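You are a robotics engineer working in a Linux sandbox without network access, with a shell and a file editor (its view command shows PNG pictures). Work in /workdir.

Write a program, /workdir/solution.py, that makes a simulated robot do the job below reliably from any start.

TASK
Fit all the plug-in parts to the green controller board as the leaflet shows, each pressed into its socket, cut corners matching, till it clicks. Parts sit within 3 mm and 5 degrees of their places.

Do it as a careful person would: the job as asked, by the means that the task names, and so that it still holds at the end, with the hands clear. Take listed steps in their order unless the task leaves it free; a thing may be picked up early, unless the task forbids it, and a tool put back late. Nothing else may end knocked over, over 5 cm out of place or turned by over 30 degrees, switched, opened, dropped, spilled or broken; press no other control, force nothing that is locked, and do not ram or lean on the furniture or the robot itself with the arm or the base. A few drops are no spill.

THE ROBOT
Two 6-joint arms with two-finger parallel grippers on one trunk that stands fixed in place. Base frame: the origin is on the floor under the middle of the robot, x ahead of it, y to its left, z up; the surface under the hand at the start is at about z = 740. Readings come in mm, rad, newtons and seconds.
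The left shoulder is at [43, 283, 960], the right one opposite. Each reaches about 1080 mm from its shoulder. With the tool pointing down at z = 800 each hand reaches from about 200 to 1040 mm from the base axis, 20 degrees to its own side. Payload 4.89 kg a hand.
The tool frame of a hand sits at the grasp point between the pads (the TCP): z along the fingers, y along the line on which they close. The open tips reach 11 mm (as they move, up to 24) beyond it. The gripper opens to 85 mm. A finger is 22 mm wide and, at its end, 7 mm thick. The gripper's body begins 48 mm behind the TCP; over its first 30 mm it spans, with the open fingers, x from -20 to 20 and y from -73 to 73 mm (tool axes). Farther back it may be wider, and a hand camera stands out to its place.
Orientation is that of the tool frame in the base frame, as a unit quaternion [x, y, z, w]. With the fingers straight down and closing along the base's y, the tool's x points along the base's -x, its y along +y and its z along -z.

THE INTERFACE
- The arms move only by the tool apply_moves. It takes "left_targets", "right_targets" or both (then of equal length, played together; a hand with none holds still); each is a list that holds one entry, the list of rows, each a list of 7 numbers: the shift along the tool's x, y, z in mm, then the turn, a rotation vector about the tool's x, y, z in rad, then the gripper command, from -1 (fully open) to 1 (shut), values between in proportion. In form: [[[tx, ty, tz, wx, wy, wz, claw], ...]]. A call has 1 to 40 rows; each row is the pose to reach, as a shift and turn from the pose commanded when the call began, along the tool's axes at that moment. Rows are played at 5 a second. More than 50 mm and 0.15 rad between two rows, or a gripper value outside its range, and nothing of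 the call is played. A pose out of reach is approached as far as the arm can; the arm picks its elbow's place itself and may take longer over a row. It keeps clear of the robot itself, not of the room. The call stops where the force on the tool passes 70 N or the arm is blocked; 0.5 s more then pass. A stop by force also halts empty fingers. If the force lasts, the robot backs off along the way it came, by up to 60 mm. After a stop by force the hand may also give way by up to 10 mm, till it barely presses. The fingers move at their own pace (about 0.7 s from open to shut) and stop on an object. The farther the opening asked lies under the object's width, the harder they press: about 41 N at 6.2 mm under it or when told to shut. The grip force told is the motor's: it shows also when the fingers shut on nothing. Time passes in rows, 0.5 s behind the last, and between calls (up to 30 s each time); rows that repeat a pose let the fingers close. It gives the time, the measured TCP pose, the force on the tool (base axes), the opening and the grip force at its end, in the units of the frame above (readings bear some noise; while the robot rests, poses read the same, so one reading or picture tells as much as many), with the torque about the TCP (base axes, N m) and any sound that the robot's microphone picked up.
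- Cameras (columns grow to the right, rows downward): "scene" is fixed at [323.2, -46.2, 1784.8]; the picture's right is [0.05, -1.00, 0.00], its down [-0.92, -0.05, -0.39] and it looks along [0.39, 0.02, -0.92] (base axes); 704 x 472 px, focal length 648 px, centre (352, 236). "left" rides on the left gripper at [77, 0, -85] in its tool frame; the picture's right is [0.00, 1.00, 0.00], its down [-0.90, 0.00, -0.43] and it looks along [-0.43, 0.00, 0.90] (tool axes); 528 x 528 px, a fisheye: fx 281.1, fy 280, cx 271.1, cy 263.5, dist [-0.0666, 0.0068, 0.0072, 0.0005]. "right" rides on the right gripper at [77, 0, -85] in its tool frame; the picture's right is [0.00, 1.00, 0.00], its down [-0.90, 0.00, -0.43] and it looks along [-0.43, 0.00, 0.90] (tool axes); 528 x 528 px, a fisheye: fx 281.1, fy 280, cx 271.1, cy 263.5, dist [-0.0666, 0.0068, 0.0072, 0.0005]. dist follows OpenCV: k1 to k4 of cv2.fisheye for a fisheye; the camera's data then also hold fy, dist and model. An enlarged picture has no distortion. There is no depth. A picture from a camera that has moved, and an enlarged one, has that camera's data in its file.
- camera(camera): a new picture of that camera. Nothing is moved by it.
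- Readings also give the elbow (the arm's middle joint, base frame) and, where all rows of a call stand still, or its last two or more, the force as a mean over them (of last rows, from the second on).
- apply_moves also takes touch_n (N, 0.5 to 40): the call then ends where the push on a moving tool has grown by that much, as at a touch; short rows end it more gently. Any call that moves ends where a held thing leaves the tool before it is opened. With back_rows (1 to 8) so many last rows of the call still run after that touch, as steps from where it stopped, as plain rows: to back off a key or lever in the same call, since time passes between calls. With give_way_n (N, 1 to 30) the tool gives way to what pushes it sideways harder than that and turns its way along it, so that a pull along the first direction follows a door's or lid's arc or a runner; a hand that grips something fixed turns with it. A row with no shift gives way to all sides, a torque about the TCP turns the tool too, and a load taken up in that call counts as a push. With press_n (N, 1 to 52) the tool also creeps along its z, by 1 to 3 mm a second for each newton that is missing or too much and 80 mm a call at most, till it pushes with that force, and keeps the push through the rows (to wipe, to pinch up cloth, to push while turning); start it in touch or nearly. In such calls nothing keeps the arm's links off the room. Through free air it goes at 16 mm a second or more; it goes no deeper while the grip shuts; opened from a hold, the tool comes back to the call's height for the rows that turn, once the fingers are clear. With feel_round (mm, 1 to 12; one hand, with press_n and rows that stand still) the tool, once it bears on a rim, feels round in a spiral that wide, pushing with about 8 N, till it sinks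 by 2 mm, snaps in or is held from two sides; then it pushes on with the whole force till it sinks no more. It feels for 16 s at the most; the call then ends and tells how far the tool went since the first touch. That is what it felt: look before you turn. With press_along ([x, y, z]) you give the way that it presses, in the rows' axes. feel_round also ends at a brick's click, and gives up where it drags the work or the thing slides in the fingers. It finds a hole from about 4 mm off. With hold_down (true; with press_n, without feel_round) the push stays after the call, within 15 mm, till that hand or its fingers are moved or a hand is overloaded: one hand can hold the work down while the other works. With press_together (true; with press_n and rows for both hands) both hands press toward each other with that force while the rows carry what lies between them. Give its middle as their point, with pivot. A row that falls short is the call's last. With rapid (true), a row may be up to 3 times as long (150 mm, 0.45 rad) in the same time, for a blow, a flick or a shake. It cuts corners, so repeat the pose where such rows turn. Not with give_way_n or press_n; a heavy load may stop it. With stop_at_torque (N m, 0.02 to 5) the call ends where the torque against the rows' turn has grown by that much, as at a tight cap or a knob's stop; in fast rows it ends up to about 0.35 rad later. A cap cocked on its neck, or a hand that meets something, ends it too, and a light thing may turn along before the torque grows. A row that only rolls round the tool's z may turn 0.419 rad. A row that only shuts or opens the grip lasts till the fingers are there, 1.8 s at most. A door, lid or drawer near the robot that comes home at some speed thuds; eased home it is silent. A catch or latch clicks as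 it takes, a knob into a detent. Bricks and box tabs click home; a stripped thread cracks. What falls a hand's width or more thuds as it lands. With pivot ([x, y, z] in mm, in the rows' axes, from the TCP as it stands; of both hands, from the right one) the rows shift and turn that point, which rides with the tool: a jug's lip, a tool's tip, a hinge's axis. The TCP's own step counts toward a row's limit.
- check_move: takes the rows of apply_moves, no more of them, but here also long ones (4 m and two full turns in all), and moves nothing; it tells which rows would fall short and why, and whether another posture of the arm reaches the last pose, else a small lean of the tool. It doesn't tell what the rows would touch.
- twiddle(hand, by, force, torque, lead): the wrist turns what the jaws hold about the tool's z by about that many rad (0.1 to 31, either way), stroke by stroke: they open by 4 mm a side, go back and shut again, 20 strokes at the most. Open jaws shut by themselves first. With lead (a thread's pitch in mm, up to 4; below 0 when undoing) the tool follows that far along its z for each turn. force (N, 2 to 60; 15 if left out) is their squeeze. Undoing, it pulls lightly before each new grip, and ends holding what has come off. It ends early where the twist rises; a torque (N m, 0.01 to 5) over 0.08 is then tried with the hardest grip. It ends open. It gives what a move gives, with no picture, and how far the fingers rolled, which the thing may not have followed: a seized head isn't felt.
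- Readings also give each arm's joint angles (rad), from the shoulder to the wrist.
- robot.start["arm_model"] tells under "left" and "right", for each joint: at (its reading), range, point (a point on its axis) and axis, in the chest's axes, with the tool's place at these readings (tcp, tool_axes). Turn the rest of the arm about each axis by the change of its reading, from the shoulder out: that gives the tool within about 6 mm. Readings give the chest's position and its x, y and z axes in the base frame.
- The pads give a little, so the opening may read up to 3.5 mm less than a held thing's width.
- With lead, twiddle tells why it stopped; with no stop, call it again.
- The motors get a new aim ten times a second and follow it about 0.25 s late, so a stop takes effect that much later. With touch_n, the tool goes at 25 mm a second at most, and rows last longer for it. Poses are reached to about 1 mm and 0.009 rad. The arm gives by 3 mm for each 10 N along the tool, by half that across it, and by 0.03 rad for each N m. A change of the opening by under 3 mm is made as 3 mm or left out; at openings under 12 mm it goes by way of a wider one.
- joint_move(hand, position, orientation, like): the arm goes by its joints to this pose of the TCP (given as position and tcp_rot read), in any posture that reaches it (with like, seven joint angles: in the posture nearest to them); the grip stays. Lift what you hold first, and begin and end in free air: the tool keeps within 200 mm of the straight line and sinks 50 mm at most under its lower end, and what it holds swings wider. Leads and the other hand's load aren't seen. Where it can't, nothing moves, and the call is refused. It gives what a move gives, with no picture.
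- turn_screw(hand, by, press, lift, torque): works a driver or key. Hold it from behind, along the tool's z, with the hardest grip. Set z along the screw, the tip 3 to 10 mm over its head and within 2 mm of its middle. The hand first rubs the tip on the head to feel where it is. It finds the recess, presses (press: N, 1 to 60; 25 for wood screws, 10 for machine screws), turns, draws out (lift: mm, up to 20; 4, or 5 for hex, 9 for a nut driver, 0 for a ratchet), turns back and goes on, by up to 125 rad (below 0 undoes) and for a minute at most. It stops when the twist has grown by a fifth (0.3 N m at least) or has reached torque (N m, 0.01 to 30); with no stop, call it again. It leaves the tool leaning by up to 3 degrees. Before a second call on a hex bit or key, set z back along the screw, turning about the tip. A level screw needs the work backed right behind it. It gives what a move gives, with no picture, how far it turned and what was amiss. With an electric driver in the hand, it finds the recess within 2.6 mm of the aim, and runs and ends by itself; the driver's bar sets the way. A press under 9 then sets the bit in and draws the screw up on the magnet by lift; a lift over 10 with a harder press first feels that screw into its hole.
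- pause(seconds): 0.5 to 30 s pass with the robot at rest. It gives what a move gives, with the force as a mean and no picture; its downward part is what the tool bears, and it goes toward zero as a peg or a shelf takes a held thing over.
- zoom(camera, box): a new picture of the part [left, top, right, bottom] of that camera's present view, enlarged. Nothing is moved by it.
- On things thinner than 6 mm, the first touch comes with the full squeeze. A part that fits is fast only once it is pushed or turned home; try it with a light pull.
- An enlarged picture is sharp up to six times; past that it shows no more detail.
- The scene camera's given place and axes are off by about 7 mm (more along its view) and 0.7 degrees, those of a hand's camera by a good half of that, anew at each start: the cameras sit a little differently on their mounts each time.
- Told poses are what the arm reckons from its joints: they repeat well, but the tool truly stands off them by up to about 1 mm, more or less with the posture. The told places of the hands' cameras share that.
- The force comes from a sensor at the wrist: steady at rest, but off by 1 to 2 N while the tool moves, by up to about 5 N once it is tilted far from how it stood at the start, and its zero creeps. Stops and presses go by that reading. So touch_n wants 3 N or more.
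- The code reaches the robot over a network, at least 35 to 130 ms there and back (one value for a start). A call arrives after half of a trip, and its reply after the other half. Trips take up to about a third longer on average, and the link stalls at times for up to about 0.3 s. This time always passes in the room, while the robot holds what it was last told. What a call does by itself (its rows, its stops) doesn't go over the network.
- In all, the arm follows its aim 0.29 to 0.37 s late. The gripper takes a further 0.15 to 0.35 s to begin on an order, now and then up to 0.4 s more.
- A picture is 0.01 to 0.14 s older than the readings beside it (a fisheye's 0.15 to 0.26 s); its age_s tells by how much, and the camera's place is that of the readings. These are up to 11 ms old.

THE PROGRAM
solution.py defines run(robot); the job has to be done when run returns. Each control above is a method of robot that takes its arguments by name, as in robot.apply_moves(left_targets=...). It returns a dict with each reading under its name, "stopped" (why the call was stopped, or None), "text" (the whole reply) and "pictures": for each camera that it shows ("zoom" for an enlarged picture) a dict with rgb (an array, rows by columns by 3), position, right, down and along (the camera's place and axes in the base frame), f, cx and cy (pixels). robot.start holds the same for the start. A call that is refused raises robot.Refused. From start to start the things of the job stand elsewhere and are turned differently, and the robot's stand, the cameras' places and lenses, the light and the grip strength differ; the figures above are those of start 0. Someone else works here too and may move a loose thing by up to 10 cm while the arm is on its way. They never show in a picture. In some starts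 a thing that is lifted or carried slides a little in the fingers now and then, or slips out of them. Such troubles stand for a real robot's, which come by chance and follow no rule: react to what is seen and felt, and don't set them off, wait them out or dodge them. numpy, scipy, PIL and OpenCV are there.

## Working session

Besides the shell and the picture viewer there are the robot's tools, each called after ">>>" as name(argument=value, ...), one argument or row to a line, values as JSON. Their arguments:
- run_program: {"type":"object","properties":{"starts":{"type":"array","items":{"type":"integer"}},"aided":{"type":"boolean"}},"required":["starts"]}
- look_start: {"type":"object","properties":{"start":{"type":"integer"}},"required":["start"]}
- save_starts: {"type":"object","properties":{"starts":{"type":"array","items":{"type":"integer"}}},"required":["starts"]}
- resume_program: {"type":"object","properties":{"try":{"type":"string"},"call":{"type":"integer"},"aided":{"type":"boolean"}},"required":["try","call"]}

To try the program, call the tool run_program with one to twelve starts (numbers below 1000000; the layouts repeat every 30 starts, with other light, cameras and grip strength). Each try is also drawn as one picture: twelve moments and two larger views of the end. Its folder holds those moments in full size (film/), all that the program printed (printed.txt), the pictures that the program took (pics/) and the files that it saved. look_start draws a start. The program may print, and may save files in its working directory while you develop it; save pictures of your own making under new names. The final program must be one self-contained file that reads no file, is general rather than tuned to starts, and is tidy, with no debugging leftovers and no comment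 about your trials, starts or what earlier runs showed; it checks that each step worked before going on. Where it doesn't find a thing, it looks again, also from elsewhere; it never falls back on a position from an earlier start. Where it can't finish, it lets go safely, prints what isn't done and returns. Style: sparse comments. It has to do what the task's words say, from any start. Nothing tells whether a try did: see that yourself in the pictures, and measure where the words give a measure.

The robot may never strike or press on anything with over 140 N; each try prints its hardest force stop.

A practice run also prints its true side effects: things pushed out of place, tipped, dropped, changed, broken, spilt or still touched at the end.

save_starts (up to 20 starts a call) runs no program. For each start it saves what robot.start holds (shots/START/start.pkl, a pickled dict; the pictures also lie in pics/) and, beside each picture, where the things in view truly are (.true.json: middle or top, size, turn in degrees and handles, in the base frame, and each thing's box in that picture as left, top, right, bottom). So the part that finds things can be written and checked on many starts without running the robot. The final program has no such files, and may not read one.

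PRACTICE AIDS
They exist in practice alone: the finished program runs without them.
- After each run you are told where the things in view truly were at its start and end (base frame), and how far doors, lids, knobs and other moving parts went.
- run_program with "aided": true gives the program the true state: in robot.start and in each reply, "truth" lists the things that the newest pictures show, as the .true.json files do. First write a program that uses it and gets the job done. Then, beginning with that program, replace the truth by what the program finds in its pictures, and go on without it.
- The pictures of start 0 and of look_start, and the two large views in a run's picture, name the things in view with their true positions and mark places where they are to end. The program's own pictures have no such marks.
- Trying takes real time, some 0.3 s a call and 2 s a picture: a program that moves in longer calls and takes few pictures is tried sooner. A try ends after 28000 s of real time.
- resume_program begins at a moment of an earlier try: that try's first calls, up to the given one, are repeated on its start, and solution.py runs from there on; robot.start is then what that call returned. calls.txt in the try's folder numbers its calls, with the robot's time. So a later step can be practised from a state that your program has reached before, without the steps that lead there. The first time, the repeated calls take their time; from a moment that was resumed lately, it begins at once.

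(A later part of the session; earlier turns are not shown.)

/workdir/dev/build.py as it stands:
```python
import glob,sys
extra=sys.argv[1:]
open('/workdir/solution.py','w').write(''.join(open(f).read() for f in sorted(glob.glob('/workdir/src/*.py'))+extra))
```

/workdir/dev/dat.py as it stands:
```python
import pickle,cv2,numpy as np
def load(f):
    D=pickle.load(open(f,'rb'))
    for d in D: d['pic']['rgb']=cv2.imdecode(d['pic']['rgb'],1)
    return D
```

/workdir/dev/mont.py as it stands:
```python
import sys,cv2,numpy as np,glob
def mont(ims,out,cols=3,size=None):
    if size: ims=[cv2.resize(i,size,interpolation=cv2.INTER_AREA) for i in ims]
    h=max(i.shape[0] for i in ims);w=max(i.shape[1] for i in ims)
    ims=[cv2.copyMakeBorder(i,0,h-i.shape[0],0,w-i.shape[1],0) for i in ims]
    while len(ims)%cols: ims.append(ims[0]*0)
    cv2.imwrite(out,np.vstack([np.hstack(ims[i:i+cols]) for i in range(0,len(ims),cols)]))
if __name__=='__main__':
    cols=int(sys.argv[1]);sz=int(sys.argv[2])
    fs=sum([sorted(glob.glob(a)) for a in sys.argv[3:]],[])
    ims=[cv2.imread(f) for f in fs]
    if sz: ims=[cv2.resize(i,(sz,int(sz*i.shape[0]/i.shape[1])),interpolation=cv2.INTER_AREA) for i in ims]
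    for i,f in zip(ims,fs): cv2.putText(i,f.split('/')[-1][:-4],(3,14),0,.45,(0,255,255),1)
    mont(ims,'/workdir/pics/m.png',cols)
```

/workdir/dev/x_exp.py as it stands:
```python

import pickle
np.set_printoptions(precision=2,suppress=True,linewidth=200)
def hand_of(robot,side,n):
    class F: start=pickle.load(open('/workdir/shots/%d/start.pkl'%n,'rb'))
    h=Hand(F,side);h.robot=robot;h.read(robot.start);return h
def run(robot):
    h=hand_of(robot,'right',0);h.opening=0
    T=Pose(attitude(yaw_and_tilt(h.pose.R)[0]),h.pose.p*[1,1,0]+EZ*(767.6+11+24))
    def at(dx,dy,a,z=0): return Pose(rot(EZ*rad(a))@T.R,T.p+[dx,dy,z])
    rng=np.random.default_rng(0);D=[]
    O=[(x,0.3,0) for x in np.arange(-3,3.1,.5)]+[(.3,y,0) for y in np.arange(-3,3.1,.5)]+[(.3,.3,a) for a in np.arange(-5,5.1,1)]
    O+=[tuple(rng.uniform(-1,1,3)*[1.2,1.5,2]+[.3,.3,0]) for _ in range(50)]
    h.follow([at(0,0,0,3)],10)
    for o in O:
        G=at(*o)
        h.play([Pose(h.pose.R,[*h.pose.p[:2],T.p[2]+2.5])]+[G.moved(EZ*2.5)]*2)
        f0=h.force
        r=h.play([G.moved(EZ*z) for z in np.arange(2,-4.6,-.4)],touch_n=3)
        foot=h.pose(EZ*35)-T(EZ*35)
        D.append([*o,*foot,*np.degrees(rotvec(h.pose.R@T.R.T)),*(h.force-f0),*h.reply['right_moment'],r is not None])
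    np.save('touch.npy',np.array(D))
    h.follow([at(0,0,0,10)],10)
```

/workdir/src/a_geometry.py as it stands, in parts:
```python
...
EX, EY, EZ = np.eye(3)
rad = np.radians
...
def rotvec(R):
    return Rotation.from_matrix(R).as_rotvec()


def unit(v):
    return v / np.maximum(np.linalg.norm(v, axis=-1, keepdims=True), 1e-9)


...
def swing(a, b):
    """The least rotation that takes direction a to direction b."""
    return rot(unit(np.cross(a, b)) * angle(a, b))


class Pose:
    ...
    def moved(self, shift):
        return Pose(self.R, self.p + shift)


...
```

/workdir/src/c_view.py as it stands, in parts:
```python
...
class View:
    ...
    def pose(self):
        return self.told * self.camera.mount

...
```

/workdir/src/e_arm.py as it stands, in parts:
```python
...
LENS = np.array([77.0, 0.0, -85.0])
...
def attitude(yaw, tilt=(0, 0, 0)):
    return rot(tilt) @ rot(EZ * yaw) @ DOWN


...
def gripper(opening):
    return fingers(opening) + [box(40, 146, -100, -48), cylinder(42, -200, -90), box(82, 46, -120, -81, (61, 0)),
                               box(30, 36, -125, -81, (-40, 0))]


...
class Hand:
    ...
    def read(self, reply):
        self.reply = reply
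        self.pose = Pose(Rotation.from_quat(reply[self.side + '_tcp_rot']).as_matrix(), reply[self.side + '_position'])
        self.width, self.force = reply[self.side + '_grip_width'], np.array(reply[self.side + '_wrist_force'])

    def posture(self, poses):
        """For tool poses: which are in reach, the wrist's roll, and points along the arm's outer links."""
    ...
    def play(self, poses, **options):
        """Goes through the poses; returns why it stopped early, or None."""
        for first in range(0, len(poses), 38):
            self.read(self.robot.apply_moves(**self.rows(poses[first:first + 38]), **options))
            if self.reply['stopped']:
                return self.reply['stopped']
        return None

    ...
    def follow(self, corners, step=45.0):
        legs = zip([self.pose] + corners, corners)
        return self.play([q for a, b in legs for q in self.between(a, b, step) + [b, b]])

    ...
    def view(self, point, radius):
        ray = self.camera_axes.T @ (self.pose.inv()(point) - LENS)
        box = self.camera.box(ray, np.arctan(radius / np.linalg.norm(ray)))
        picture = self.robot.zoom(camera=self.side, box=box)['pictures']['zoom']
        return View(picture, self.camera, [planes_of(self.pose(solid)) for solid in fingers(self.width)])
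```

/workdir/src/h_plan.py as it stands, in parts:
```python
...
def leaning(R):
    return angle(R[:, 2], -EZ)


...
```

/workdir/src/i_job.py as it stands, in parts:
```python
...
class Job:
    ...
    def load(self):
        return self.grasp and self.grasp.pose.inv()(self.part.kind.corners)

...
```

```bash
cd /workdir; python3 - <<'EOF'
import numpy as np
np.set_printoptions(precision=2,suppress=True,linewidth=200)
D=np.load('runs/018_start0/touch.npy')
print('foot dx dy z | rx ry yaw | F | M')
for i,d in enumerate(D[:37]):
    print(' '.join('%5.2f'%v for v in d[3:9]),'|',' '.join('%4.1f'%v for v in d[9:12]),'|',' '.join('%5.2f'%v for v in d[12:15]),int(d[15]))
    if i in(12,25): print()
R=D[37:];R=R[np.argsort(R[:,5])]
print()
for d in list(R[:12])+list(R[-6:]): print(' '.join('%5.2f'%v for v in d[3:9]),'|',' '.join('%4.1f'%v for v in d[9:12]),int(d[15]))
EOF
```

```text
foot dx dy z | rx ry yaw | F | M
-3.45  0.35  0.60 -0.24  0.24  0.32 |  0.7  0.9  0.9 |  0.07 -0.03  0.00 1
-2.55  0.75  0.70  0.08  0.24 -0.00 | -0.1  0.3  1.0 |  0.11 -0.13 -0.01 1
-0.00 -0.60  1.50  0.16 -0.49 -0.08 |  3.3  0.5  0.0 |  0.05 -0.19 -0.02 1
-2.40  0.20  0.60 -0.16  0.32 -0.00 | -0.3  0.2  0.5 |  0.11 -0.13 -0.01 1
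 0.20  0.30  0.90 -0.16 -0.32 -0.08 |  1.7 -0.6  0.2 |  0.11 -0.08  0.00 1
-0.05 -0.05  1.20 -0.24  0.08  0.49 |  1.3  0.4  0.9 |  0.03 -0.16 -0.02 1
 0.05  0.45  0.50  0.41  0.08  0.00 | -0.3 -0.6  0.7 |  0.08 -0.18 -0.02 1
-0.05  0.15  1.50 -0.08  0.24 -0.08 | -2.5  0.2 -0.4 |  0.06  0.00 -0.02 1
 0.45  0.35  0.00 -0.24 -0.08 -0.00 | -2.2 -2.0  1.2 |  0.15  0.03 -0.01 1
 3.70 -0.40  0.50 -0.16 -0.16 -0.00 |  4.7  0.7  1.7 | -0.01 -0.05 -0.02 1
 2.40  0.30  0.50 -0.16 -0.16 -0.00 |  0.7  0.1  1.2 |  0.09 -0.02 -0.02 1
 1.95  0.65  0.10  0.24  0.41  0.00 | -1.0  0.2  1.3 |  0.07 -0.05 -0.02 1
 3.00  0.60  0.70  0.32 -0.16  0.49 | -0.3 -0.4  0.9 |  0.07 -0.15 -0.02 1

 0.25 -2.15  0.10 -0.24 -0.24  0.00 |  0.0  0.3  0.2 |  0.03 -0.05  0.00 1
 0.35 -2.05  0.00 -0.08  0.24 -0.00 |  2.2  1.4  0.6 |  0.07 -0.04  0.00 1
 0.20 -1.90  0.40  0.32  0.32  0.00 |  1.0  0.4  0.6 |  0.03 -0.01  0.00 1
 0.25 -0.85  0.50 -0.08 -0.24 -0.00 | -0.5  0.2  0.4 |  0.08 -0.15 -0.01 1
 0.25 -1.15  0.30  0.08  0.08 -0.08 |  0.7  0.6  0.8 |  0.06 -0.04 -0.01 1
 0.25 -0.05  0.20  0.08  0.08 -0.08 |  0.0  0.1  0.8 |  0.08 -0.09 -0.03 1
 0.35  0.25  0.50 -0.24 -0.24  0.24 |  0.6  0.2  1.0 |  0.16 -0.05 -0.01 1
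 0.15  0.95 -0.10  0.24  0.41 -0.32 | -2.0 -1.2  1.9 |  0.20  0.03  0.00 1
 0.15  0.45  0.10 -0.24 -0.08 -0.32 |  0.5  0.3  0.0 |  0.09 -0.04 -0.03 1
 0.75  2.25  0.10  0.41 -0.08  0.16 |  0.0 -0.8  1.6 |  0.16 -0.13 -0.03 1
 0.45  1.85  0.40 -0.24  0.40  0.16 |  0.8  0.8  1.1 |  0.09 -0.03 -0.01 1
-0.05  2.45  0.30  0.08 -0.08 -0.16 | -0.5  0.4  0.9 |  0.09 -0.08 -0.02 1
 0.50  3.40  0.10  0.00  0.00  0.32 |  0.6 -0.6  0.9 |  0.14 -0.06  0.00 1

 0.30 -0.10  0.10  0.00 -0.16 -4.78 |  1.2  0.4  0.9 |  0.04 -0.05 -0.01 1
 0.30  0.10  0.50  0.00  0.00 -3.81 | -0.1  0.7  0.7 |  0.02 -0.14  0.00 1
 0.10  0.20  0.40  0.00  0.00 -2.75 | -0.2 -0.1  0.4 |  0.07 -0.13 -0.01 1
 0.30  0.30  0.40  0.00  0.00 -1.78 | -0.2  0.1  0.7 |  0.10 -0.18 -0.01 1
 0.90  1.00 -0.20  0.00  0.00 -0.81 | -0.6 -0.2  0.6 |  0.11 -0.08  0.01 1
 0.20  0.70  0.30  0.00  0.00  0.16 | -0.1  0.1  0.6 |  0.04 -0.04  0.00 1
 0.30 -0.20  0.20  0.00 -0.16  1.13 |  0.2 -0.2 -0.3 |  0.01 -0.09 -0.02 1
-0.00  0.40  1.20  0.00 -0.16  2.11 |  1.5 -0.4  0.7 |  0.12 -0.10 -0.03 1
 0.10  0.60  1.50  0.00  0.00  3.08 | -1.0 -0.4  1.0 |  0.12 -0.09 -0.01 1
 0.40  0.70  0.40  0.00 -0.16  3.81 |  0.6  0.2  0.7 |  0.15 -0.06 -0.01 1
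 0.20  0.30  0.30  0.00 -0.16  4.78 |  0.3  0.7  2.1 |  0.02 -0.09 -0.02 1

 0.50  0.90 -0.40  0.00  0.00  0.81 | -0.6  0.2  1.5 1
 0.50  0.90 -0.30  0.00 -0.16  1.78 |  0.9 -0.5  0.7 1
 0.40  0.90 -0.20  0.00  0.00 -1.46 |  0.4  0.3  1.4 1
-0.90  0.80 -0.20 -0.16 -0.00  0.97 |  0.3  0.0  1.7 1
 0.45  0.95 -0.20  0.24  0.24  2.11 |  0.3 -0.2  0.1 1
 0.70  0.90 -0.20 -0.00  0.49  0.16 | -0.2 -0.7  1.1 1
-1.00  0.80 -0.10  0.00  0.00  0.65 |  1.8 -0.4  1.4 1
 0.70  1.20 -0.10 -0.00  0.16 -1.94 | -0.7 -0.4  1.0 1
-0.55  2.05 -0.10  0.24  0.08 -1.94 |  0.0  0.5  0.8 1
 0.60  0.10  0.10  0.00  0.00  0.81 | -2.3 -0.6  2.0 1
 0.35  1.65  0.10  0.08 -0.08  0.24 |  0.9  0.6  0.8 1
 0.65  1.75  0.10  0.08 -0.08 -0.81 | -0.5  0.6  1.1 1
 0.45 -0.35  1.10  0.08 -0.41  0.32 |  1.1 -0.3  0.8 1
 0.45  0.85  1.20  0.08 -0.24 -0.57 | -1.0  0.2  0.9 1
 0.50 -0.60  1.30  0.00  0.00  0.81 |  0.6  0.0  0.8 1
 0.50 -0.90  1.30  0.32  0.00 -2.11 | -1.5  0.2  0.0 1
 0.45 -0.25  1.40  0.08  0.08 -1.62 | -1.1  0.9  1.0 1
 0.50 -0.60  1.40 -0.16  0.16  0.49 | -1.5 -0.2  0.8 1
```

```bash
cd /workdir; python3 - <<'EOF'
s=open('dev/x_exp.py').read()
a=s.index("    O=[(x,0.3,0)");b=s.index("    np.save")
s=s[:a]+'''    O=[(x,0.9,0) for x in np.arange(-3,3.1,.4)]+[(.3,y,0) for y in np.arange(-2,4.1,.4)]+[(.3,.9,a) for a in np.arange(-4,4.1,1)]
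    O+=[tuple(rng.uniform(-1,1,3)*[1.0,1.0,1.5]+[.3,.9,0]) for _ in range(40)]
    h.follow([at(0,0,0,3)],10)
    for o in O:
        G=at(*o)
        h.play([Pose(h.pose.R,[*h.pose.p[:2],T.p[2]+2.5])]+[G.moved(EZ*2.5)]*2)
        f0=h.force;p0=h.pose(EZ*35)-T(EZ*35)
        r=h.play([G.moved(EZ*z) for z in (1.5,.5,-.5,-1.5,-2.5,-3.5,-3.5,-3.5,-3.5)])
        foot=h.pose(EZ*35)-T(EZ*35)
        D.append([*o,*foot,*np.degrees(rotvec(h.pose.R@T.R.T)),*(h.force-f0),*h.reply['right_moment'],r is not None,*p0])
        h.play([h.pose.moved(h.force*[.13,.13,.26])]*2)
'''+s[b:]
open('dev/x_exp.py','w').write(s)
EOF
python3 dev/build.py dev/x_exp.py
```

```text
(no output)
```

>>> resume_program(
  try="014_start0",
  call=299,
)

```text
start 0: the program ran to its end; ended at 916 s after 245 calls; force stops 0; side effects: ctl timer is still touched; picture: runs/019_start0/film.png
truly, at the start (base frame, mm): grey timer module middle [713.0, -333.0, 752.0], turned 10.0 degrees; blue relay board middle [724.0, -433.0, 749.0], turned 115.0 degrees; blue relay board middle [485.0, 153.0, 749.0], turned -9.0 degrees; blue relay board middle [802.0, 235.0, 749.0], turned -24.0 degrees; black buzzer board middle [800.0, 190.0, 753.0], turned -1.0 degrees; orange fuse carrier middle [793.0, 129.0, 746.0], turned -155.0 degrees; red fuse carrier middle [503.0, -91.0, 746.0], turned -6.0 degrees; red lamp board middle [632.0, 385.0, 748.0], turned 22.0 degrees; yellow lamp board middle [929.0, -189.0, 748.0], turned 28.0 degrees; green lamp board middle [828.0, 417.0, 748.0], turned 129.0 degrees; green lamp board middle [803.0, 50.0, 748.0], turned 10.0 degrees; red lamp board middle [575.0, -199.0, 748.0], turned 86.0 degrees; yellow lamp board middle [664.0,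 266.0, 755.0], turned 155.0 degrees; white coding block middle [682.0, -266.0, 753.0], turned -79.0 degrees; orange terminal block middle [532.0, 323.0, 747.0], turned -109.0 degrees; grey terminal block middle [499.0, -225.0, 747.0], turned -69.0 degrees
truly, at the end (base frame, mm): grey timer module middle [709.0, 100.0, 793.0], turned -90.0 degrees; blue relay board middle [724.0, -433.0, 749.0], turned 115.0 degrees; blue relay board middle [485.0, 153.0, 749.0], turned -9.0 degrees; blue relay board middle [802.0, 235.0, 749.0], turned -24.0 degrees; black buzzer board middle [710.0, -86.0, 774.0], turned -90.0 degrees; orange fuse carrier middle [793.0, 129.0, 746.0], turned -155.0 degrees; red fuse carrier middle [503.0, -91.0, 746.0], turned -6.0 degrees; red lamp board middle [632.0, 385.0, 748.0], turned 22.0 degrees; yellow lamp board middle [929.0, -189.0, 748.0], turned 28.0 degrees; green lamp board middle [828.0, 417.0, 748.0], turned 129.0 degrees; green lamp board middle [803.0, 50.0, 748.0], turned 10.0 degrees; red lamp board middle [575.0, -199.0, 748.0], turned 86.0 degrees; yellow lamp board middle [664.0, 266.0, 755.0], turned 155.0 degrees; white coding block middle [682.0, -266.0, 753.0], turned -79.0 degrees; orange terminal block middle [532.0, 323.0, 747.0], turned -109.0 degrees; grey terminal block middle [499.0, -225.0, 747.0], turned -69.0 degrees
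```

```bash
cd /workdir; python3 - <<'EOF'
import numpy as np
D=np.load('runs/019_start0/touch.npy')
print('cmd | foot dx dy z | rx ry yaw | F | M')
def p(d): print(' '.join('%4.1f'%v for v in d[:3]),'|',' '.join('%5.2f'%v for v in d[3:6]),'|',' '.join('%4.1f'%v for v in d[6:9]),'|',' '.join('%4.1f'%v for v in d[9:12]),'|',' '.join('%5.2f'%v for v in d[12:15]))
for i,d in enumerate(D[:41]):
    p(d)
    if i in(15,31): print()
R=D[41:];R=R[np.argsort(R[:,5])]
print()
for d in list(R[:10])+list(R[-4:]): p(d)
EOF
```

```text
cmd | foot dx dy z | rx ry yaw | F | M
-3.0  0.9  0.0 | -3.35  0.65  0.60 | -0.2  0.1  0.2 | -0.8 -0.2  8.0 |  0.01 -0.01 -0.04
-2.6  0.9  0.0 | -1.25  0.85 -0.50 | -0.1 -0.6  0.2 |  1.0  0.2  3.8 |  0.19 -0.19  0.00
-2.2  0.9  0.0 | -2.70  1.00  0.60 |  0.2  0.0  0.2 | -1.3 -0.5  7.7 | -0.04  0.02 -0.04
-1.8  0.9  0.0 | -0.75  0.65 -0.70 | -0.4 -0.2 -0.2 |  1.4  0.3  5.2 | -0.03 -0.13  0.02
-1.4  0.9  0.0 | -2.00  0.60  0.50 | -0.5 -0.0  0.2 | -1.7 -0.6  7.5 | -0.08  0.07 -0.05
-1.0  0.9  0.0 | -0.05  0.75 -0.50 | -0.1 -0.2 -0.3 |  1.9 -0.3  5.6 |  0.07 -0.10 -0.01
-0.6  0.9  0.0 |  0.05  0.85 -0.50 |  0.4 -0.4  0.2 |  0.1 -0.5  5.8 |  0.09 -0.10 -0.01
-0.2  0.9  0.0 | -0.10  0.80 -0.40 |  0.0  0.0  0.3 | -3.4 -1.7  7.1 |  0.08 -0.01  0.01
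 0.2  0.9  0.0 |  0.20  1.00 -0.50 |  0.0  0.0 -0.3 | -0.9 -0.3  5.6 |  0.02  0.08 -0.03
 0.6  0.9  0.0 |  0.05  0.55 -0.50 | -0.1  0.1  0.2 | -1.3 -0.7  5.5 |  0.08  0.06  0.00
 1.0  0.9  0.0 |  1.65  0.85  0.30 | -0.1 -0.2 -0.2 |  0.7 -0.8  7.7 | -0.07 -0.01 -0.10
 1.4  0.9  0.0 |  1.55  1.05  0.30 |  0.1  0.1  0.3 | -1.3 -1.8  8.1 |  0.12 -0.07  0.00
 1.8  0.9  0.0 |  0.10  0.90 -0.50 | -0.0  0.5  0.3 | -7.0 -1.9  7.5 | -0.02  0.17  0.01
 2.2  0.9  0.0 |  5.40  0.70  0.30 | -0.5 -0.5  0.2 |  5.4 -1.0  8.0 |  0.13 -0.01  0.02
 2.6  0.9  0.0 |  2.25  0.65  0.50 | -0.1 -0.1 -0.5 | -1.8 -0.7  8.1 | -0.09 -0.05 -0.04
 3.0  0.9  0.0 |  3.55  1.25  0.40 |  0.2 -0.1 -0.0 | -1.6 -0.3  6.8 | -0.05  0.00 -0.03

 0.3 -2.0  0.0 |  0.10 -2.00 -0.20 | -0.2 -0.0 -0.3 | -2.9 -0.8  6.7 |  0.03 -0.10 -0.01
 0.3 -1.6  0.0 |  0.20 -1.80 -0.40 | -0.2 -0.0  0.2 | -0.9 -0.8  6.0 |  0.08  0.01 -0.02
 0.3 -1.2  0.0 |  0.05 -0.15 -0.70 |  0.4 -0.2  0.2 | -4.5 -1.1  7.7 | -0.01  0.09 -0.01
 0.3 -0.8  0.0 |  0.05 -0.45 -0.50 | -0.1  0.1 -0.3 | -2.4 -0.7  6.6 |  0.05 -0.02  0.00
 0.3 -0.4  0.0 |  0.15  0.45 -0.50 |  0.1  0.1  0.2 | -1.6 -1.1  5.9 |  0.12 -0.06  0.00
 0.3 -0.0  0.0 |  0.25  0.35 -0.80 | -0.1 -0.2 -0.2 | -1.6 -0.8  6.0 |  0.05 -0.05 -0.02
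 0.3  0.4  0.0 | -0.00  0.60 -0.70 |  0.0 -0.2  0.3 | -1.5 -0.4  7.1 |  0.05  0.05 -0.02
 0.3  0.8  0.0 |  0.10  0.50 -0.50 | -0.2 -0.0  0.2 | -2.2  0.3  5.3 |  0.00 -0.14 -0.01
 0.3  1.2  0.0 |  0.30  1.80  0.10 |  0.3  0.0  0.0 | -2.2 -1.8  8.5 |  0.06 -0.02  0.02
 0.3  1.6  0.0 | -0.40  1.70 -0.10 |  0.3  0.0 -0.2 | -1.1 -1.2  5.3 |  0.04  0.01  0.01
 0.3  2.0  0.0 |  0.90  1.90  0.30 |  0.0 -0.2 -0.1 | -1.8 -2.4  7.4 |  0.24 -0.06  0.02
 0.3  2.4  0.0 | -0.25  2.55  0.10 |  0.1 -0.1 -0.0 | -1.6 -1.3  5.8 |  0.07  0.02  0.00
 0.3  2.8  0.0 |  1.15  2.75  0.30 |  0.1 -0.2 -0.2 | -1.4 -1.4  6.5 |  0.06 -0.02 -0.01
 0.3  3.2  0.0 | -0.40  3.60  0.10 |  0.2  0.3 -0.0 | -1.9 -2.0  8.1 |  0.12  0.00 -0.02
 0.3  3.6  0.0 |  0.30  4.10  0.30 | -0.0  0.2 -0.1 | -1.6 -1.7  7.8 |  0.11 -0.07  0.01
 0.3  4.0  0.0 |  0.30  3.10  0.20 |  0.0 -0.2  0.0 | -2.3 -1.5  5.9 |  0.11 -0.15  0.03

 0.3  0.9 -4.0 |  0.05  0.74 -0.30 |  0.1 -0.2 -3.8 | -1.1 -2.0  7.4 |  0.10 -0.04 -0.01
 0.3  0.9 -3.0 |  0.00  1.10 -0.20 | -0.0  0.3 -2.8 | -2.0 -1.3  6.0 |  0.10 -0.04 -0.01
 0.3  0.9 -2.0 |  0.05  1.05 -0.40 |  0.1 -0.1 -2.3 | -1.6 -0.5  6.0 |  0.01  0.06  0.01
 0.3  0.9 -1.0 |  0.10  0.80 -0.50 | -0.0  0.3 -1.1 | -3.8 -2.8  6.8 |  0.01  0.17  0.00
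 0.3  0.9  0.0 |  0.25  0.75 -0.60 |  0.1 -0.2 -0.2 | -3.0 -1.9  6.9 |  0.06  0.08  0.00
 0.3  0.9  1.0 |  0.10  0.70 -0.20 | -0.3 -0.0  1.1 | -1.7 -1.3  6.0 |  0.06 -0.01 -0.01
 0.3  0.9  2.0 |  0.95  0.95 -0.10 |  0.1 -0.1  2.1 | -1.6  0.0  6.3 | -0.08 -0.14 -0.05
 0.3  0.9  3.0 |  0.20  1.10 -0.40 |  0.2  0.0  3.2 | -1.7 -1.7  6.0 |  0.08 -0.07 -0.02
 0.3  0.9  4.0 |  0.10  0.80 -0.50 |  0.2  0.0  4.0 | -1.2 -0.7  6.0 |  0.06 -0.08 -0.01

 0.5  0.6 -0.3 |  0.10  0.60 -1.00 |  0.0 -0.2 -0.6 | -4.2 -1.9  6.9 |  0.07 -0.01 -0.02
 1.2  0.8  0.8 |  0.20  0.50 -0.90 | -0.0  0.2  0.5 | -4.0 -0.5  5.7 | -0.02  0.06 -0.02
 0.9  0.9 -0.8 |  0.20  0.50 -0.80 | -0.2 -0.0 -0.8 | -2.5 -1.1  6.5 |  0.03  0.11  0.00
 0.6  0.4 -1.4 |  0.35  0.35 -0.70 | -0.2 -0.1 -1.1 | -2.6 -1.6  6.3 |  0.05  0.03 -0.04
 1.0 -0.0  0.7 | -0.05  0.25 -0.60 |  0.1  0.1  0.6 | -1.4 -1.1  5.5 | -0.04  0.10 -0.04
 0.8  0.9  1.3 |  0.75  0.95 -0.60 | -0.1  0.2  1.5 | -2.8 -1.9  6.7 |  0.01 -0.04 -0.04
 0.1  0.3 -1.2 |  0.15  0.65 -0.60 | -0.1 -0.2 -1.6 | -1.6 -2.3  7.1 |  0.17 -0.03  0.00
 1.0  1.9  1.4 |  0.85  1.15 -0.60 |  0.2  0.1  1.3 | -1.5 -3.4  6.0 | -0.02 -0.02 -0.02
 1.2  0.1  0.7 |  0.05  0.65 -0.60 |  0.1  0.2  0.5 | -5.5 -1.9  5.8 | -0.03  0.05 -0.03
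-0.0  0.2 -0.1 | -0.05  0.25 -0.60 | -0.1  0.2 -0.0 | -0.3 -1.6  5.0 |  0.09 -0.09 -0.02
-0.5  1.6  0.9 | -0.20  2.20  0.00 |  0.3  0.2  1.0 | -0.3 -0.9  6.6 |  0.13 -0.03  0.00
 1.2  1.5 -1.5 |  1.15  1.45  0.10 |  0.2 -0.1 -1.6 | -1.3 -2.0  6.9 |  0.15 -0.07 -0.01
 1.2  1.8 -1.5 |  0.95  1.85  0.10 | -0.2  0.1 -1.3 | -1.5 -1.7  5.4 |  0.11 -0.12  0.01
-0.3  1.6  0.1 | -0.30  1.80  0.20 |  0.2 -0.2  0.2 | -1.8 -0.5  8.6 |  0.04 -0.02  0.03
```

```bash
cd /workdir; python3 - <<'EOF'
s=open('dev/x_exp.py').read()
a=s.index("    rng=")
s=s[:a]+'''    g=hand_of(robot,'left',0)
    S=T(EZ*35)
    def shot(hh,name,p,r):
        v=hh.view(p,r);cv2.imwrite(name+'.png',np.clip(np.exp(v.log)-20,0,255).astype('uint8')[:,:,::-1])
        pickle.dump((v.told.R,v.told.p,v.f,v.centre,h.pose.R,h.pose.p),open(name+'.pkl','wb'))
    def aim(direction,dist,yaw):
        R=attitude(yaw);sight=R@unit(EZ-0.48*EX);R=swing(sight,-direction)@R
        return Pose(R,S+direction*dist-R@LENS)
    print('right cam',h.pose(LENS)-S,'left',g.pose.p)
    h.follow([at(0,.5,0,14)],10)
    shot(h,'r_hover',S+EZ*7,22)
    G=aim(unit(np.array([-.55,.75,.45])),190,rad(120));print(G.p,leaning(G.R),g.posture([G])[0])
    G2=aim(unit(np.array([-.55,.75,.45])),190,rad(-60));print(G2.p,leaning(G2.R),g.posture([G2])[0])
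    G=min((G,G2),key=lambda q:leaning(q.R))
    print(g.follow([Pose(g.pose.R,[*G.p[:2],1000]),Pose(G.R,[*G.p[:2],1000]),G]))
    shot(g,'l_hover',S+EZ*7,22)
    h.follow([at(0,.5,0,2)],10)
    h.play([at(0,.5,0,z) for z in (1.5,.5,-.5,-1.5,-2.5,-3.5,-3.5,-3.5,-3.5)]);print(h.pose(EZ*35)-S,h.force)
    shot(h,'r_touch',S+EZ*4,22);shot(g,'l_touch',S+EZ*4,22)
    h.follow([at(0,.5,0,45)],10)
    shot(h,'r_socket',S,22);shot(g,'l_socket',S,22)
'''
open('dev/x_exp.py','w').write(s)
EOF
python3 dev/build.py dev/x_exp.py
python3 - <<'EOF'
import sys;sys.path.insert(0,'/workdir/dev')
from lib import *
S=np.array([710,98,767.6])
for d in ([-.55,.75,.45],):
  direction=unit(np.array(d))
  for yaw in (120,-60):
    R=attitude(rad(yaw));sight=R@unit(EZ-0.48*EX);R=swing(sight,-direction)@R
    P=Pose(R,S+direction*190-R@LENS);print(P.p,np.degrees(leaning(R)),min(P(s)[:,2].min() for s in gripper(85)))
EOF
```

```text
[662.88 170.25 773.4 ] 89.58588624965567 717.1071525794988
[673.61 143.11 831.74] 38.65928476412469 812.6297078368194
```

```bash
cd /workdir; sed -i 's/,190,rad/,270,rad/g' dev/x_exp.py; python3 dev/build.py dev/x_exp.py
```

```text
(no output)
```

>>> resume_program(
  try="014_start0",
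  call=299,
)

```text
start 0: the program ran to its end; ended at 512 s after 11 calls; force stops 0; side effects: ctl timer is still touched; picture: runs/020_start0/film.png
truly, at the start (base frame, mm): grey timer module middle [713.0, -333.0, 752.0], turned 10.0 degrees; blue relay board middle [724.0, -433.0, 749.0], turned 115.0 degrees; blue relay board middle [485.0, 153.0, 749.0], turned -9.0 degrees; blue relay board middle [802.0, 235.0, 749.0], turned -24.0 degrees; black buzzer board middle [800.0, 190.0, 753.0], turned -1.0 degrees; orange fuse carrier middle [793.0, 129.0, 746.0], turned -155.0 degrees; red fuse carrier middle [503.0, -91.0, 746.0], turned -6.0 degrees; red lamp board middle [632.0, 385.0, 748.0], turned 22.0 degrees; yellow lamp board middle [929.0, -189.0, 748.0], turned 28.0 degrees; green lamp board middle [828.0, 417.0, 748.0], turned 129.0 degrees; green lamp board middle [803.0, 50.0, 748.0], turned 10.0 degrees; red lamp board middle [575.0, -199.0, 748.0], turned 86.0 degrees; yellow lamp board middle [664.0, 266.0, 755.0], turned 155.0 degrees; white coding block middle [682.0, -266.0, 753.0], turned -79.0 degrees; orange terminal block middle [532.0, 323.0, 747.0], turned -109.0 degrees; grey terminal block middle [499.0, -225.0, 747.0], turned -69.0 degrees
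truly, at the end (base frame, mm): grey timer module middle [710.0, 99.0, 826.0], turned -90.0 degrees; blue relay board middle [724.0, -433.0, 749.0], turned 115.0 degrees; blue relay board middle [485.0, 153.0, 749.0], turned -9.0 degrees; blue relay board middle [802.0, 235.0, 749.0], turned -24.0 degrees; black buzzer board middle [710.0, -86.0, 774.0], turned -90.0 degrees; orange fuse carrier middle [793.0, 129.0, 746.0], turned -155.0 degrees; red fuse carrier middle [503.0, -91.0, 746.0], turned -6.0 degrees; yellow lamp board middle [929.0, -189.0, 748.0], turned 28.0 degrees; green lamp board middle [828.0, 417.0, 748.0], turned 129.0 degrees; green lamp board middle [803.0, 50.0, 748.0], turned 10.0 degrees; red lamp board middle [575.0, -199.0, 748.0], turned 86.0 degrees; yellow lamp board middle [664.0, 266.0, 755.0], turned 155.0 degrees; white coding block middle [682.0, -266.0, 753.0], turned -79.0 degrees; orange terminal block middle [532.0, 323.0, 747.0], turned -109.0 degrees; grey terminal block middle [499.0, -225.0, 747.0], turned -69.0 degrees; green terminal block middle [780.0, -96.0, 747.0], turned -42.0 degrees
right cam [ -0.46  77.48 150.06] left [ 329.9  469.9 1089.9]
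[620.6  229.02 808.24] 1.5635686783736062 [False]
[631.32 201.88 866.59] 0.6747318056000553 [ True]
None
[ 0.25  0.95 -0.5 ] [-1.4 -1.7  6.6]
```

```bash
cd /workdir; D=$(ls -d runs/* | tail -1); cat $D/printed.txt; python3 - <<EOF
import cv2,numpy as np
I=[[cv2.resize(cv2.imread('$D/%s_%s.png'%(a,b)),(520,520),interpolation=cv2.INTER_CUBIC) for b in('hover','touch','socket')] for a in 'rl']
cv2.imwrite('/tmp/m.png',np.vstack([np.hstack(r) for r in I]))
EOF
```

```text
right cam [ -0.46  77.48 150.06] left [ 329.9  469.9 1089.9]
[620.6  229.02 808.24] 1.5635686783736062 [False]
[631.32 201.88 866.59] 0.6747318056000553 [ True]
None
[ 0.25  0.95 -0.5 ] [-1.4 -1.7  6.6]
```

View /tmp/m.png

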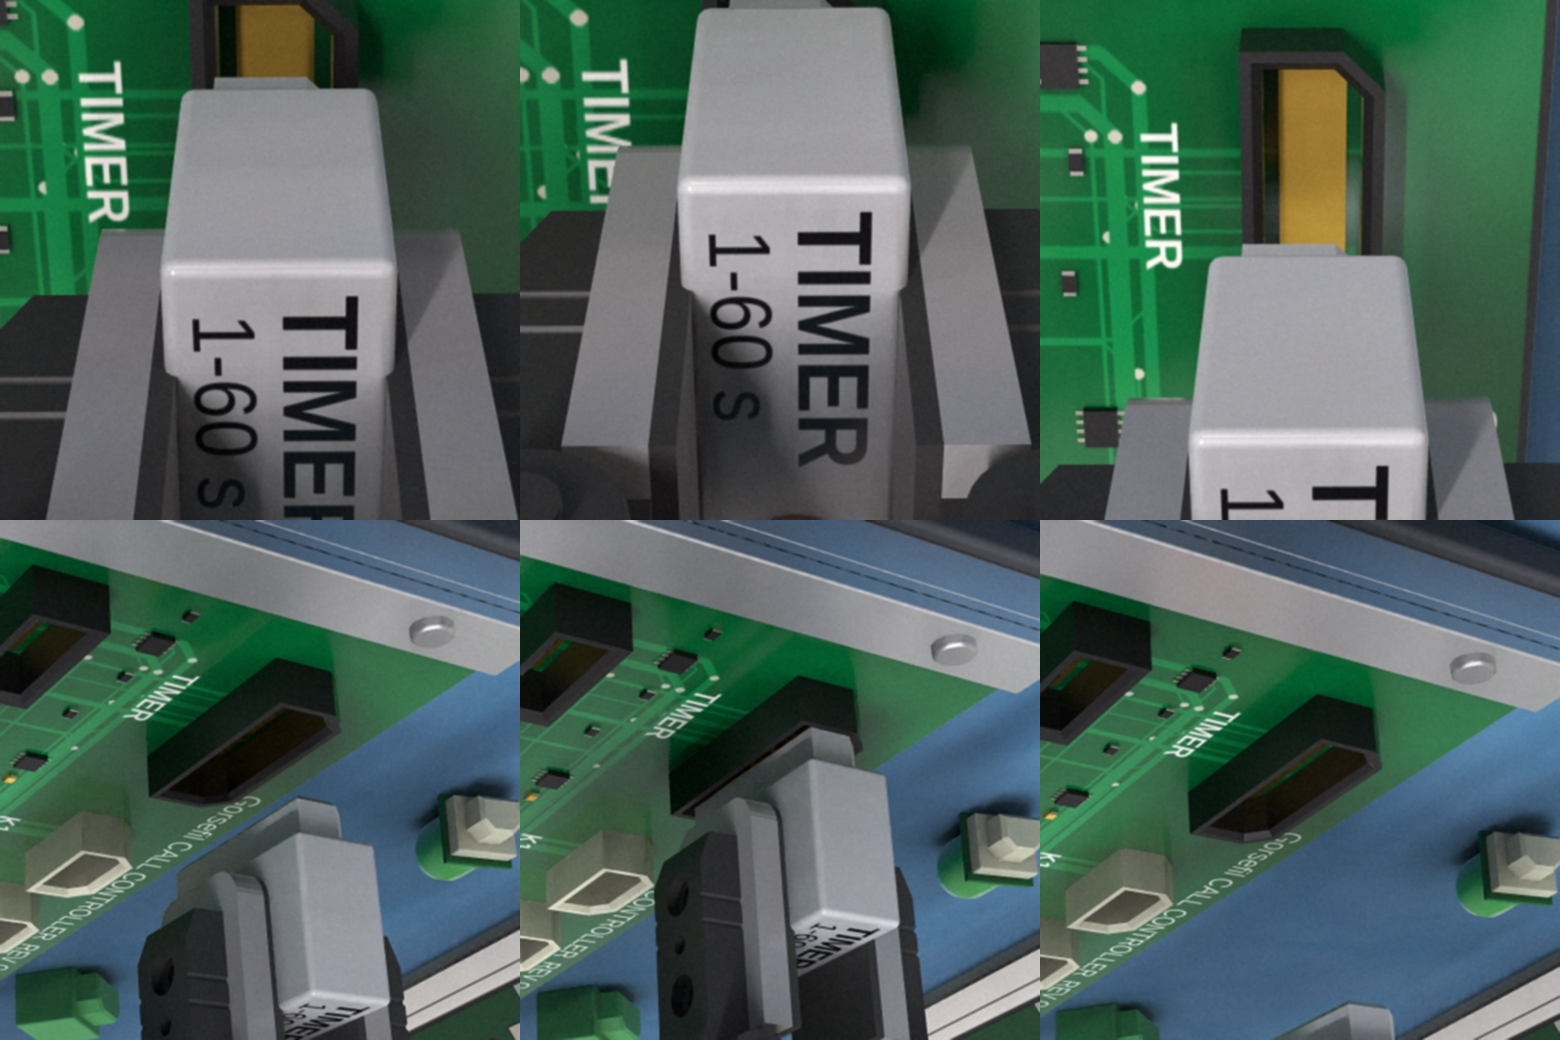

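```bash
cd /workdir; D=$(ls -d runs/* | tail -1); python3 - <<EOF
import cv2,numpy as np
def crop(n,cx,cy,h):
    im=cv2.imread('$D/%s.png'%n);s=len(im)/520
    im=im[int(max(cy-h,0)*s):int((max(cy-h,0)+2*h)*s),int((cx-h)*s):int((cx+h)*s)]
    im=(255*(im/255.)**.55).astype('uint8')
    return cv2.resize(im,(640,640),interpolation=cv2.INTER_CUBIC)
print(cv2.imread('$D/l_touch.png').shape)
cv2.imwrite('/tmp/m.png',np.vstack([np.hstack([crop('l_touch',255,255,115)[::-1,::-1],crop('l_hover',250,245,115)[::-1,::-1]]),np.hstack([crop('r_socket',275,145,125),crop('r_hover',275,60,110)])]))
EOF
```

```text
(528, 528, 3)
```

View /tmp/m.png

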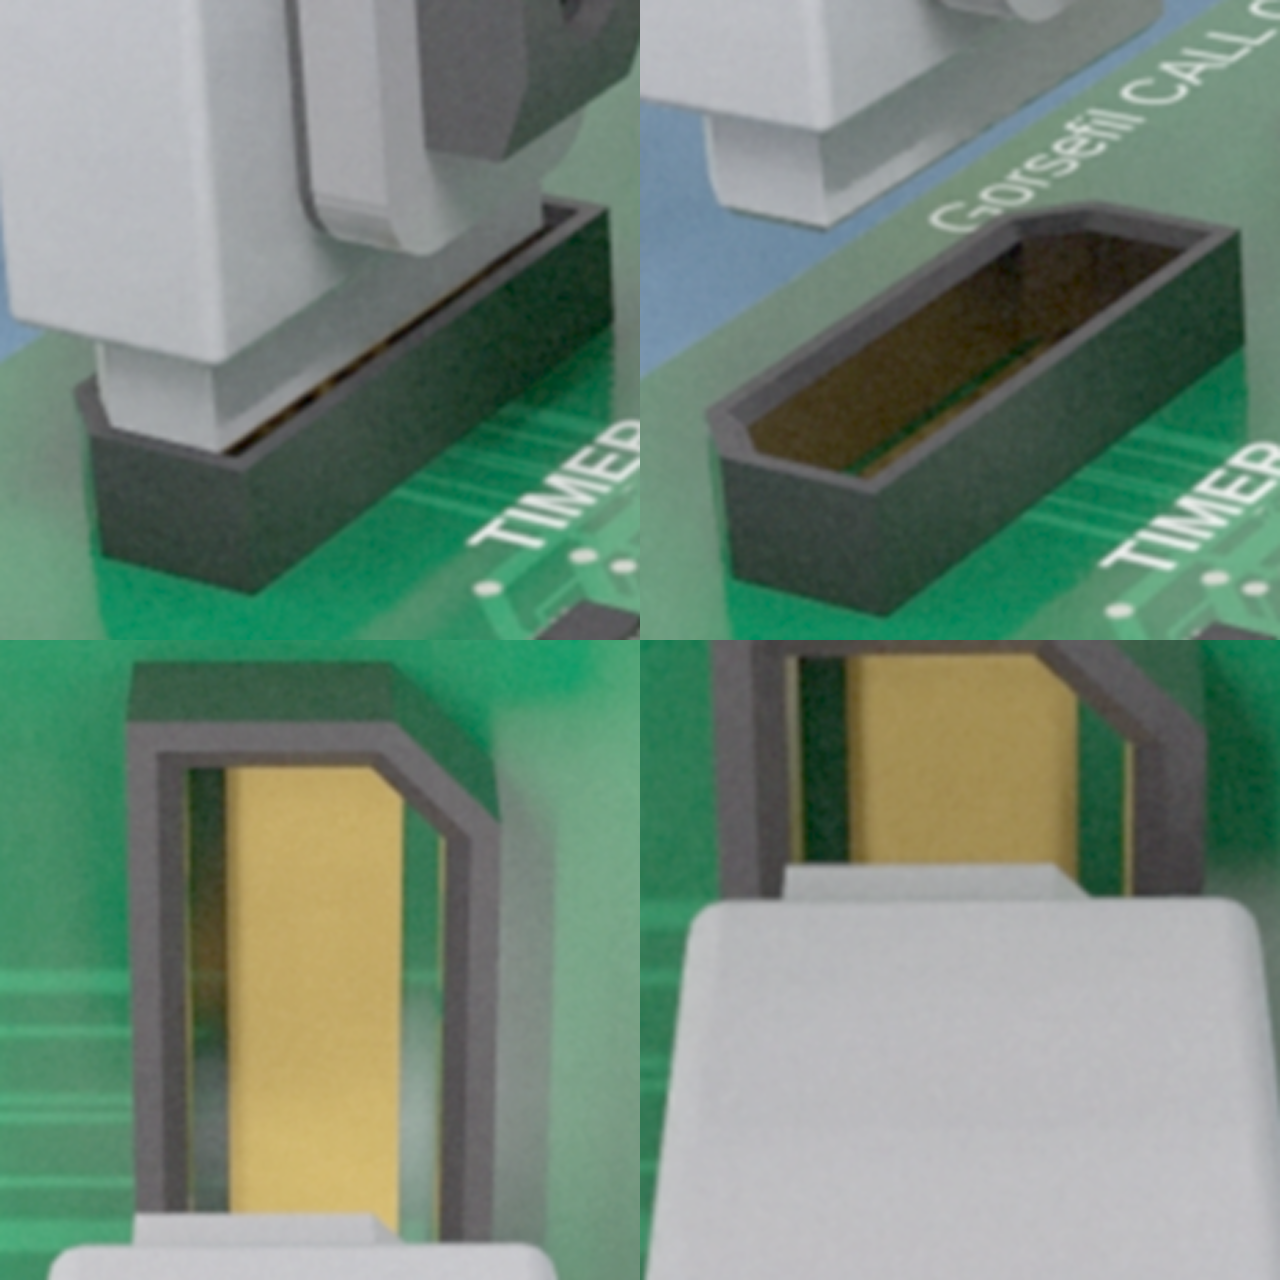

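```bash
cd /workdir; grep -E "=====|enter|press " runs/014_start0/log.txt | grep -v '!' | awk '{$2="";$3="";print}' | cut -c1-70 | awk '/=====/{n=0} {if(n++<7)print}' | head -100; grep -B2 "press 12" runs/014_start0/log.txt | grep feel | awk '{print $6}' | tr '\n' ' '
```

```text
108.6   ===== BZ1
177.5   press 12 True [ 0.2 -0.5 -5.1] [-0.1 0.2 1.4]
177.5   enter (True, True) [ 0.2 -0.1 -6.6]
180.5   ===== TIMER
506.0   press 12 False [-0.8 -0.1 -2.1] [-0.1 -0.3 1.1]
506.0   enter (np.False_, False) [-0.6 -0.3 -0.5]
520.1   press 12 False [-0.5 -0.2 -1.1] [-0.7 -0.3 1.8]
520.1   enter (np.False_, False) [-0.4 -0.2 -0.7]
538.2   press 12 False [-0.2 -1.4 0.3] [-0.1 0.4 1.4]
538.2   enter (np.False_, False) [-0.1 -1.5 1.2]
967.0   ===== K1
1040.6   press 12 False [-0.5 -0.1 -3.1] [1.1 0. 1.5]
1040.6   enter (np.True_, False) [-0.9 0.2 -5.7]
1047.1   press 18 True [ 0.5 -0.2 -1.8] [ 2.6 -0.1 3.5]
1050.7   ===== K2
1113.2   press 12 True [ 0.3 -0.2 -5.3] [-0.8 -0.1 0.7]
1113.2   enter (True, True) [ 0.6 -0.2 -7.3]
1116.0   ===== K3
1719.6   ===== F2
1793.1   press 12 False [-0.8 -2.5 -1.1] [ 0. -0.5 1.4]
1793.1   enter (np.False_, False) [-1.1 -2.6 -2.1]
1808.3   press 12 False [-0.4 -3.7 -0.9] [-1.1 1.1 0.4]
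1808.3   enter (np.False_, False) [-0.7 -3.1 -3. ]
1824.1   press 12 False [ 0. -2.9 -0.9] [-2. 0.6 1. ]
1824.1   enter (np.False_, False) [-0.3 -3.3 -3.2]
2862.5   ===== F1
2942.8   press 12 False [-1.1 0.1 -1.7] [0.6 1.2 0.9]
2942.8   enter (np.False_, False) [-1. -0.1 -1.6]
2957.7   press 12 False [-0.7 -0.4 -1.2] [1.5 1.4 1.2]
2957.7   enter (np.False_, False) [-1.2 0.3 -1.2]
2972.8   press 12 False [-1.6 0.1 -0.9] [-0.5 0.1 1.4]
2972.8   enter (np.False_, False) [-1.9 0.2 -0.7]
3178.2   ===== GREEN 1
3283.6   press 12 False [ 1. -0.6 -3.7] [-1. 0.3 1.7]
3283.6   enter (np.True_, False) [ 1. -0.7 -6.1]
3290.1   press 18 True [-0.3 0.2 -1.5] [-0.7 -2. 3.1]
3293.1   ===== GREEN 2
3390.8   press 12 False [-0.7 0.4 -3.9] [ 1.1 -1.5 2.5]
3390.8   enter (np.True_, False) [-0.4 0.2 -6. ]
3397.3   press 18 False [ 0.1 -0.1 -0.1] [ 0.6 -0.4 5.4]
3403.9   press 28 True [ 0.1 -0.1 -1.1] [ 2.6 -2.7 6.4]
3408.3   ===== YELLOW 1
3515.2   press 12 False [-1.1 -0.1 -3.5] [1.2 1.2 2.3]
3515.2   enter (np.True_, False) [-1.1 0. -5.3]
3520.5   press 18 False [ 0. 0. -0.1] [2.6 0.7 5.2]
3527.2   press 28 True [ 0.1 0.3 -1.3] [4.5 0.9 6.6]
3532.0   ===== YELLOW 2
3642.5   enter (np.True_, False) [ 0.1 0.3 -5.8]
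3649.0   press 18 False [-0.4 -1.9 -2.9] [ 1.9 -2.4 1.7]
3654.1   press 28 True [ 0. -0.7 -1.9] [ 2.6 -1.5 5.3]
3657.5   ===== RED 1
3766.8   press 12 False [ 0.3 1.1 -4. ] [-0.5 -2.6 2.1]
3766.8   enter (np.True_, False) [ 0.5 1.1 -5.6]
3771.9   press 18 True [-0.3 -0.6 -0.9] [-1.4 -3. 5.5]
3775.5   ===== RED 2
4356.3   ===== CALL KEYS
4528.1   press 12 True [-0.1 -0.6 -4.9] [-0.6 -0.5 2.6]
4528.1   enter (True, True) [ 0.2 -0.7 -6.5]
4531.0   ===== 12 V IN
4670.5   press 12 False [-0.8 -0.2 -3.6] [1.9 0.3 2. ]
4670.5   enter (np.True_, False) [-0.9 -0.2 -5.1]
4675.6   press 18 False [-0.2 0.2 0. ] [2.9 0.7 5.2]
4682.1   press 28 True [ 0.6 -0.1 -1.6] [5.6 1.3 6.6]
4686.6   ===== CODE
4760.6   press 12 False [-0.1 -0.1 -4.4] [-1. -2.7 2.2]
4760.6   enter (np.True_, False) [ 0.2 -0.2 -6. ]
4767.3   press 18 False [-0.1 0. 0. ] [-0.8 -2.4 3.2]
4773.8   press 28 True [-0.2 -0.5 -1.9] [ 1. -2.3 4.4]
4777.5   ===== OUT A
5484.0   press 12 False [ 0.2 0.1 -4. ] [-1.2 -1.8 3.2]
5484.0   enter (np.True_, False) [ 0.5 0.4 -5.5]
5489.1   press 18 False [ 0. 0. -0.1] [-1.3 -2.3 6.5]
5494.2   press 28 True [-0.1 -0.3 -1.5] [ 0.8 -2.4 8.7]
5497.6   ===== OUT B
5672.4   press 12 False [-0.4 0. -2.9] [ 1. -0.4 2.2]
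5672.4   enter (np.True_, False) [-0.9 -0.3 -6. ]
5678.9   press 18 False [-0.1 0.3 0.2] [ 2.4 -2.3 3. ]
5685.3   press 28 True [ 0.4 -0.6 -2.1] [ 2.1 -2.4 6.6]
-1.5 stopped 1.6 0.4 0.9 0.4 0.3 -0.2 -2.6 -2.0 stopped -1.0 -2.1 -2.3 -2.4 -0.3 -0.2 -1.4 -0.3 -0.9 -0.9 0.2 -2.0 -3.2 -0.2 -0.3 -0.1 -1.4 0.1 -0.0 0.2 0.5 -0.3 -0.8 -0.5 -1.0 -1.0 -0.9 -1.3 -1.3 -2.4 -2.1 -1.8 -1.6 -1.5 stopped -1.5 -1.6 -1.5 -3.1 
```

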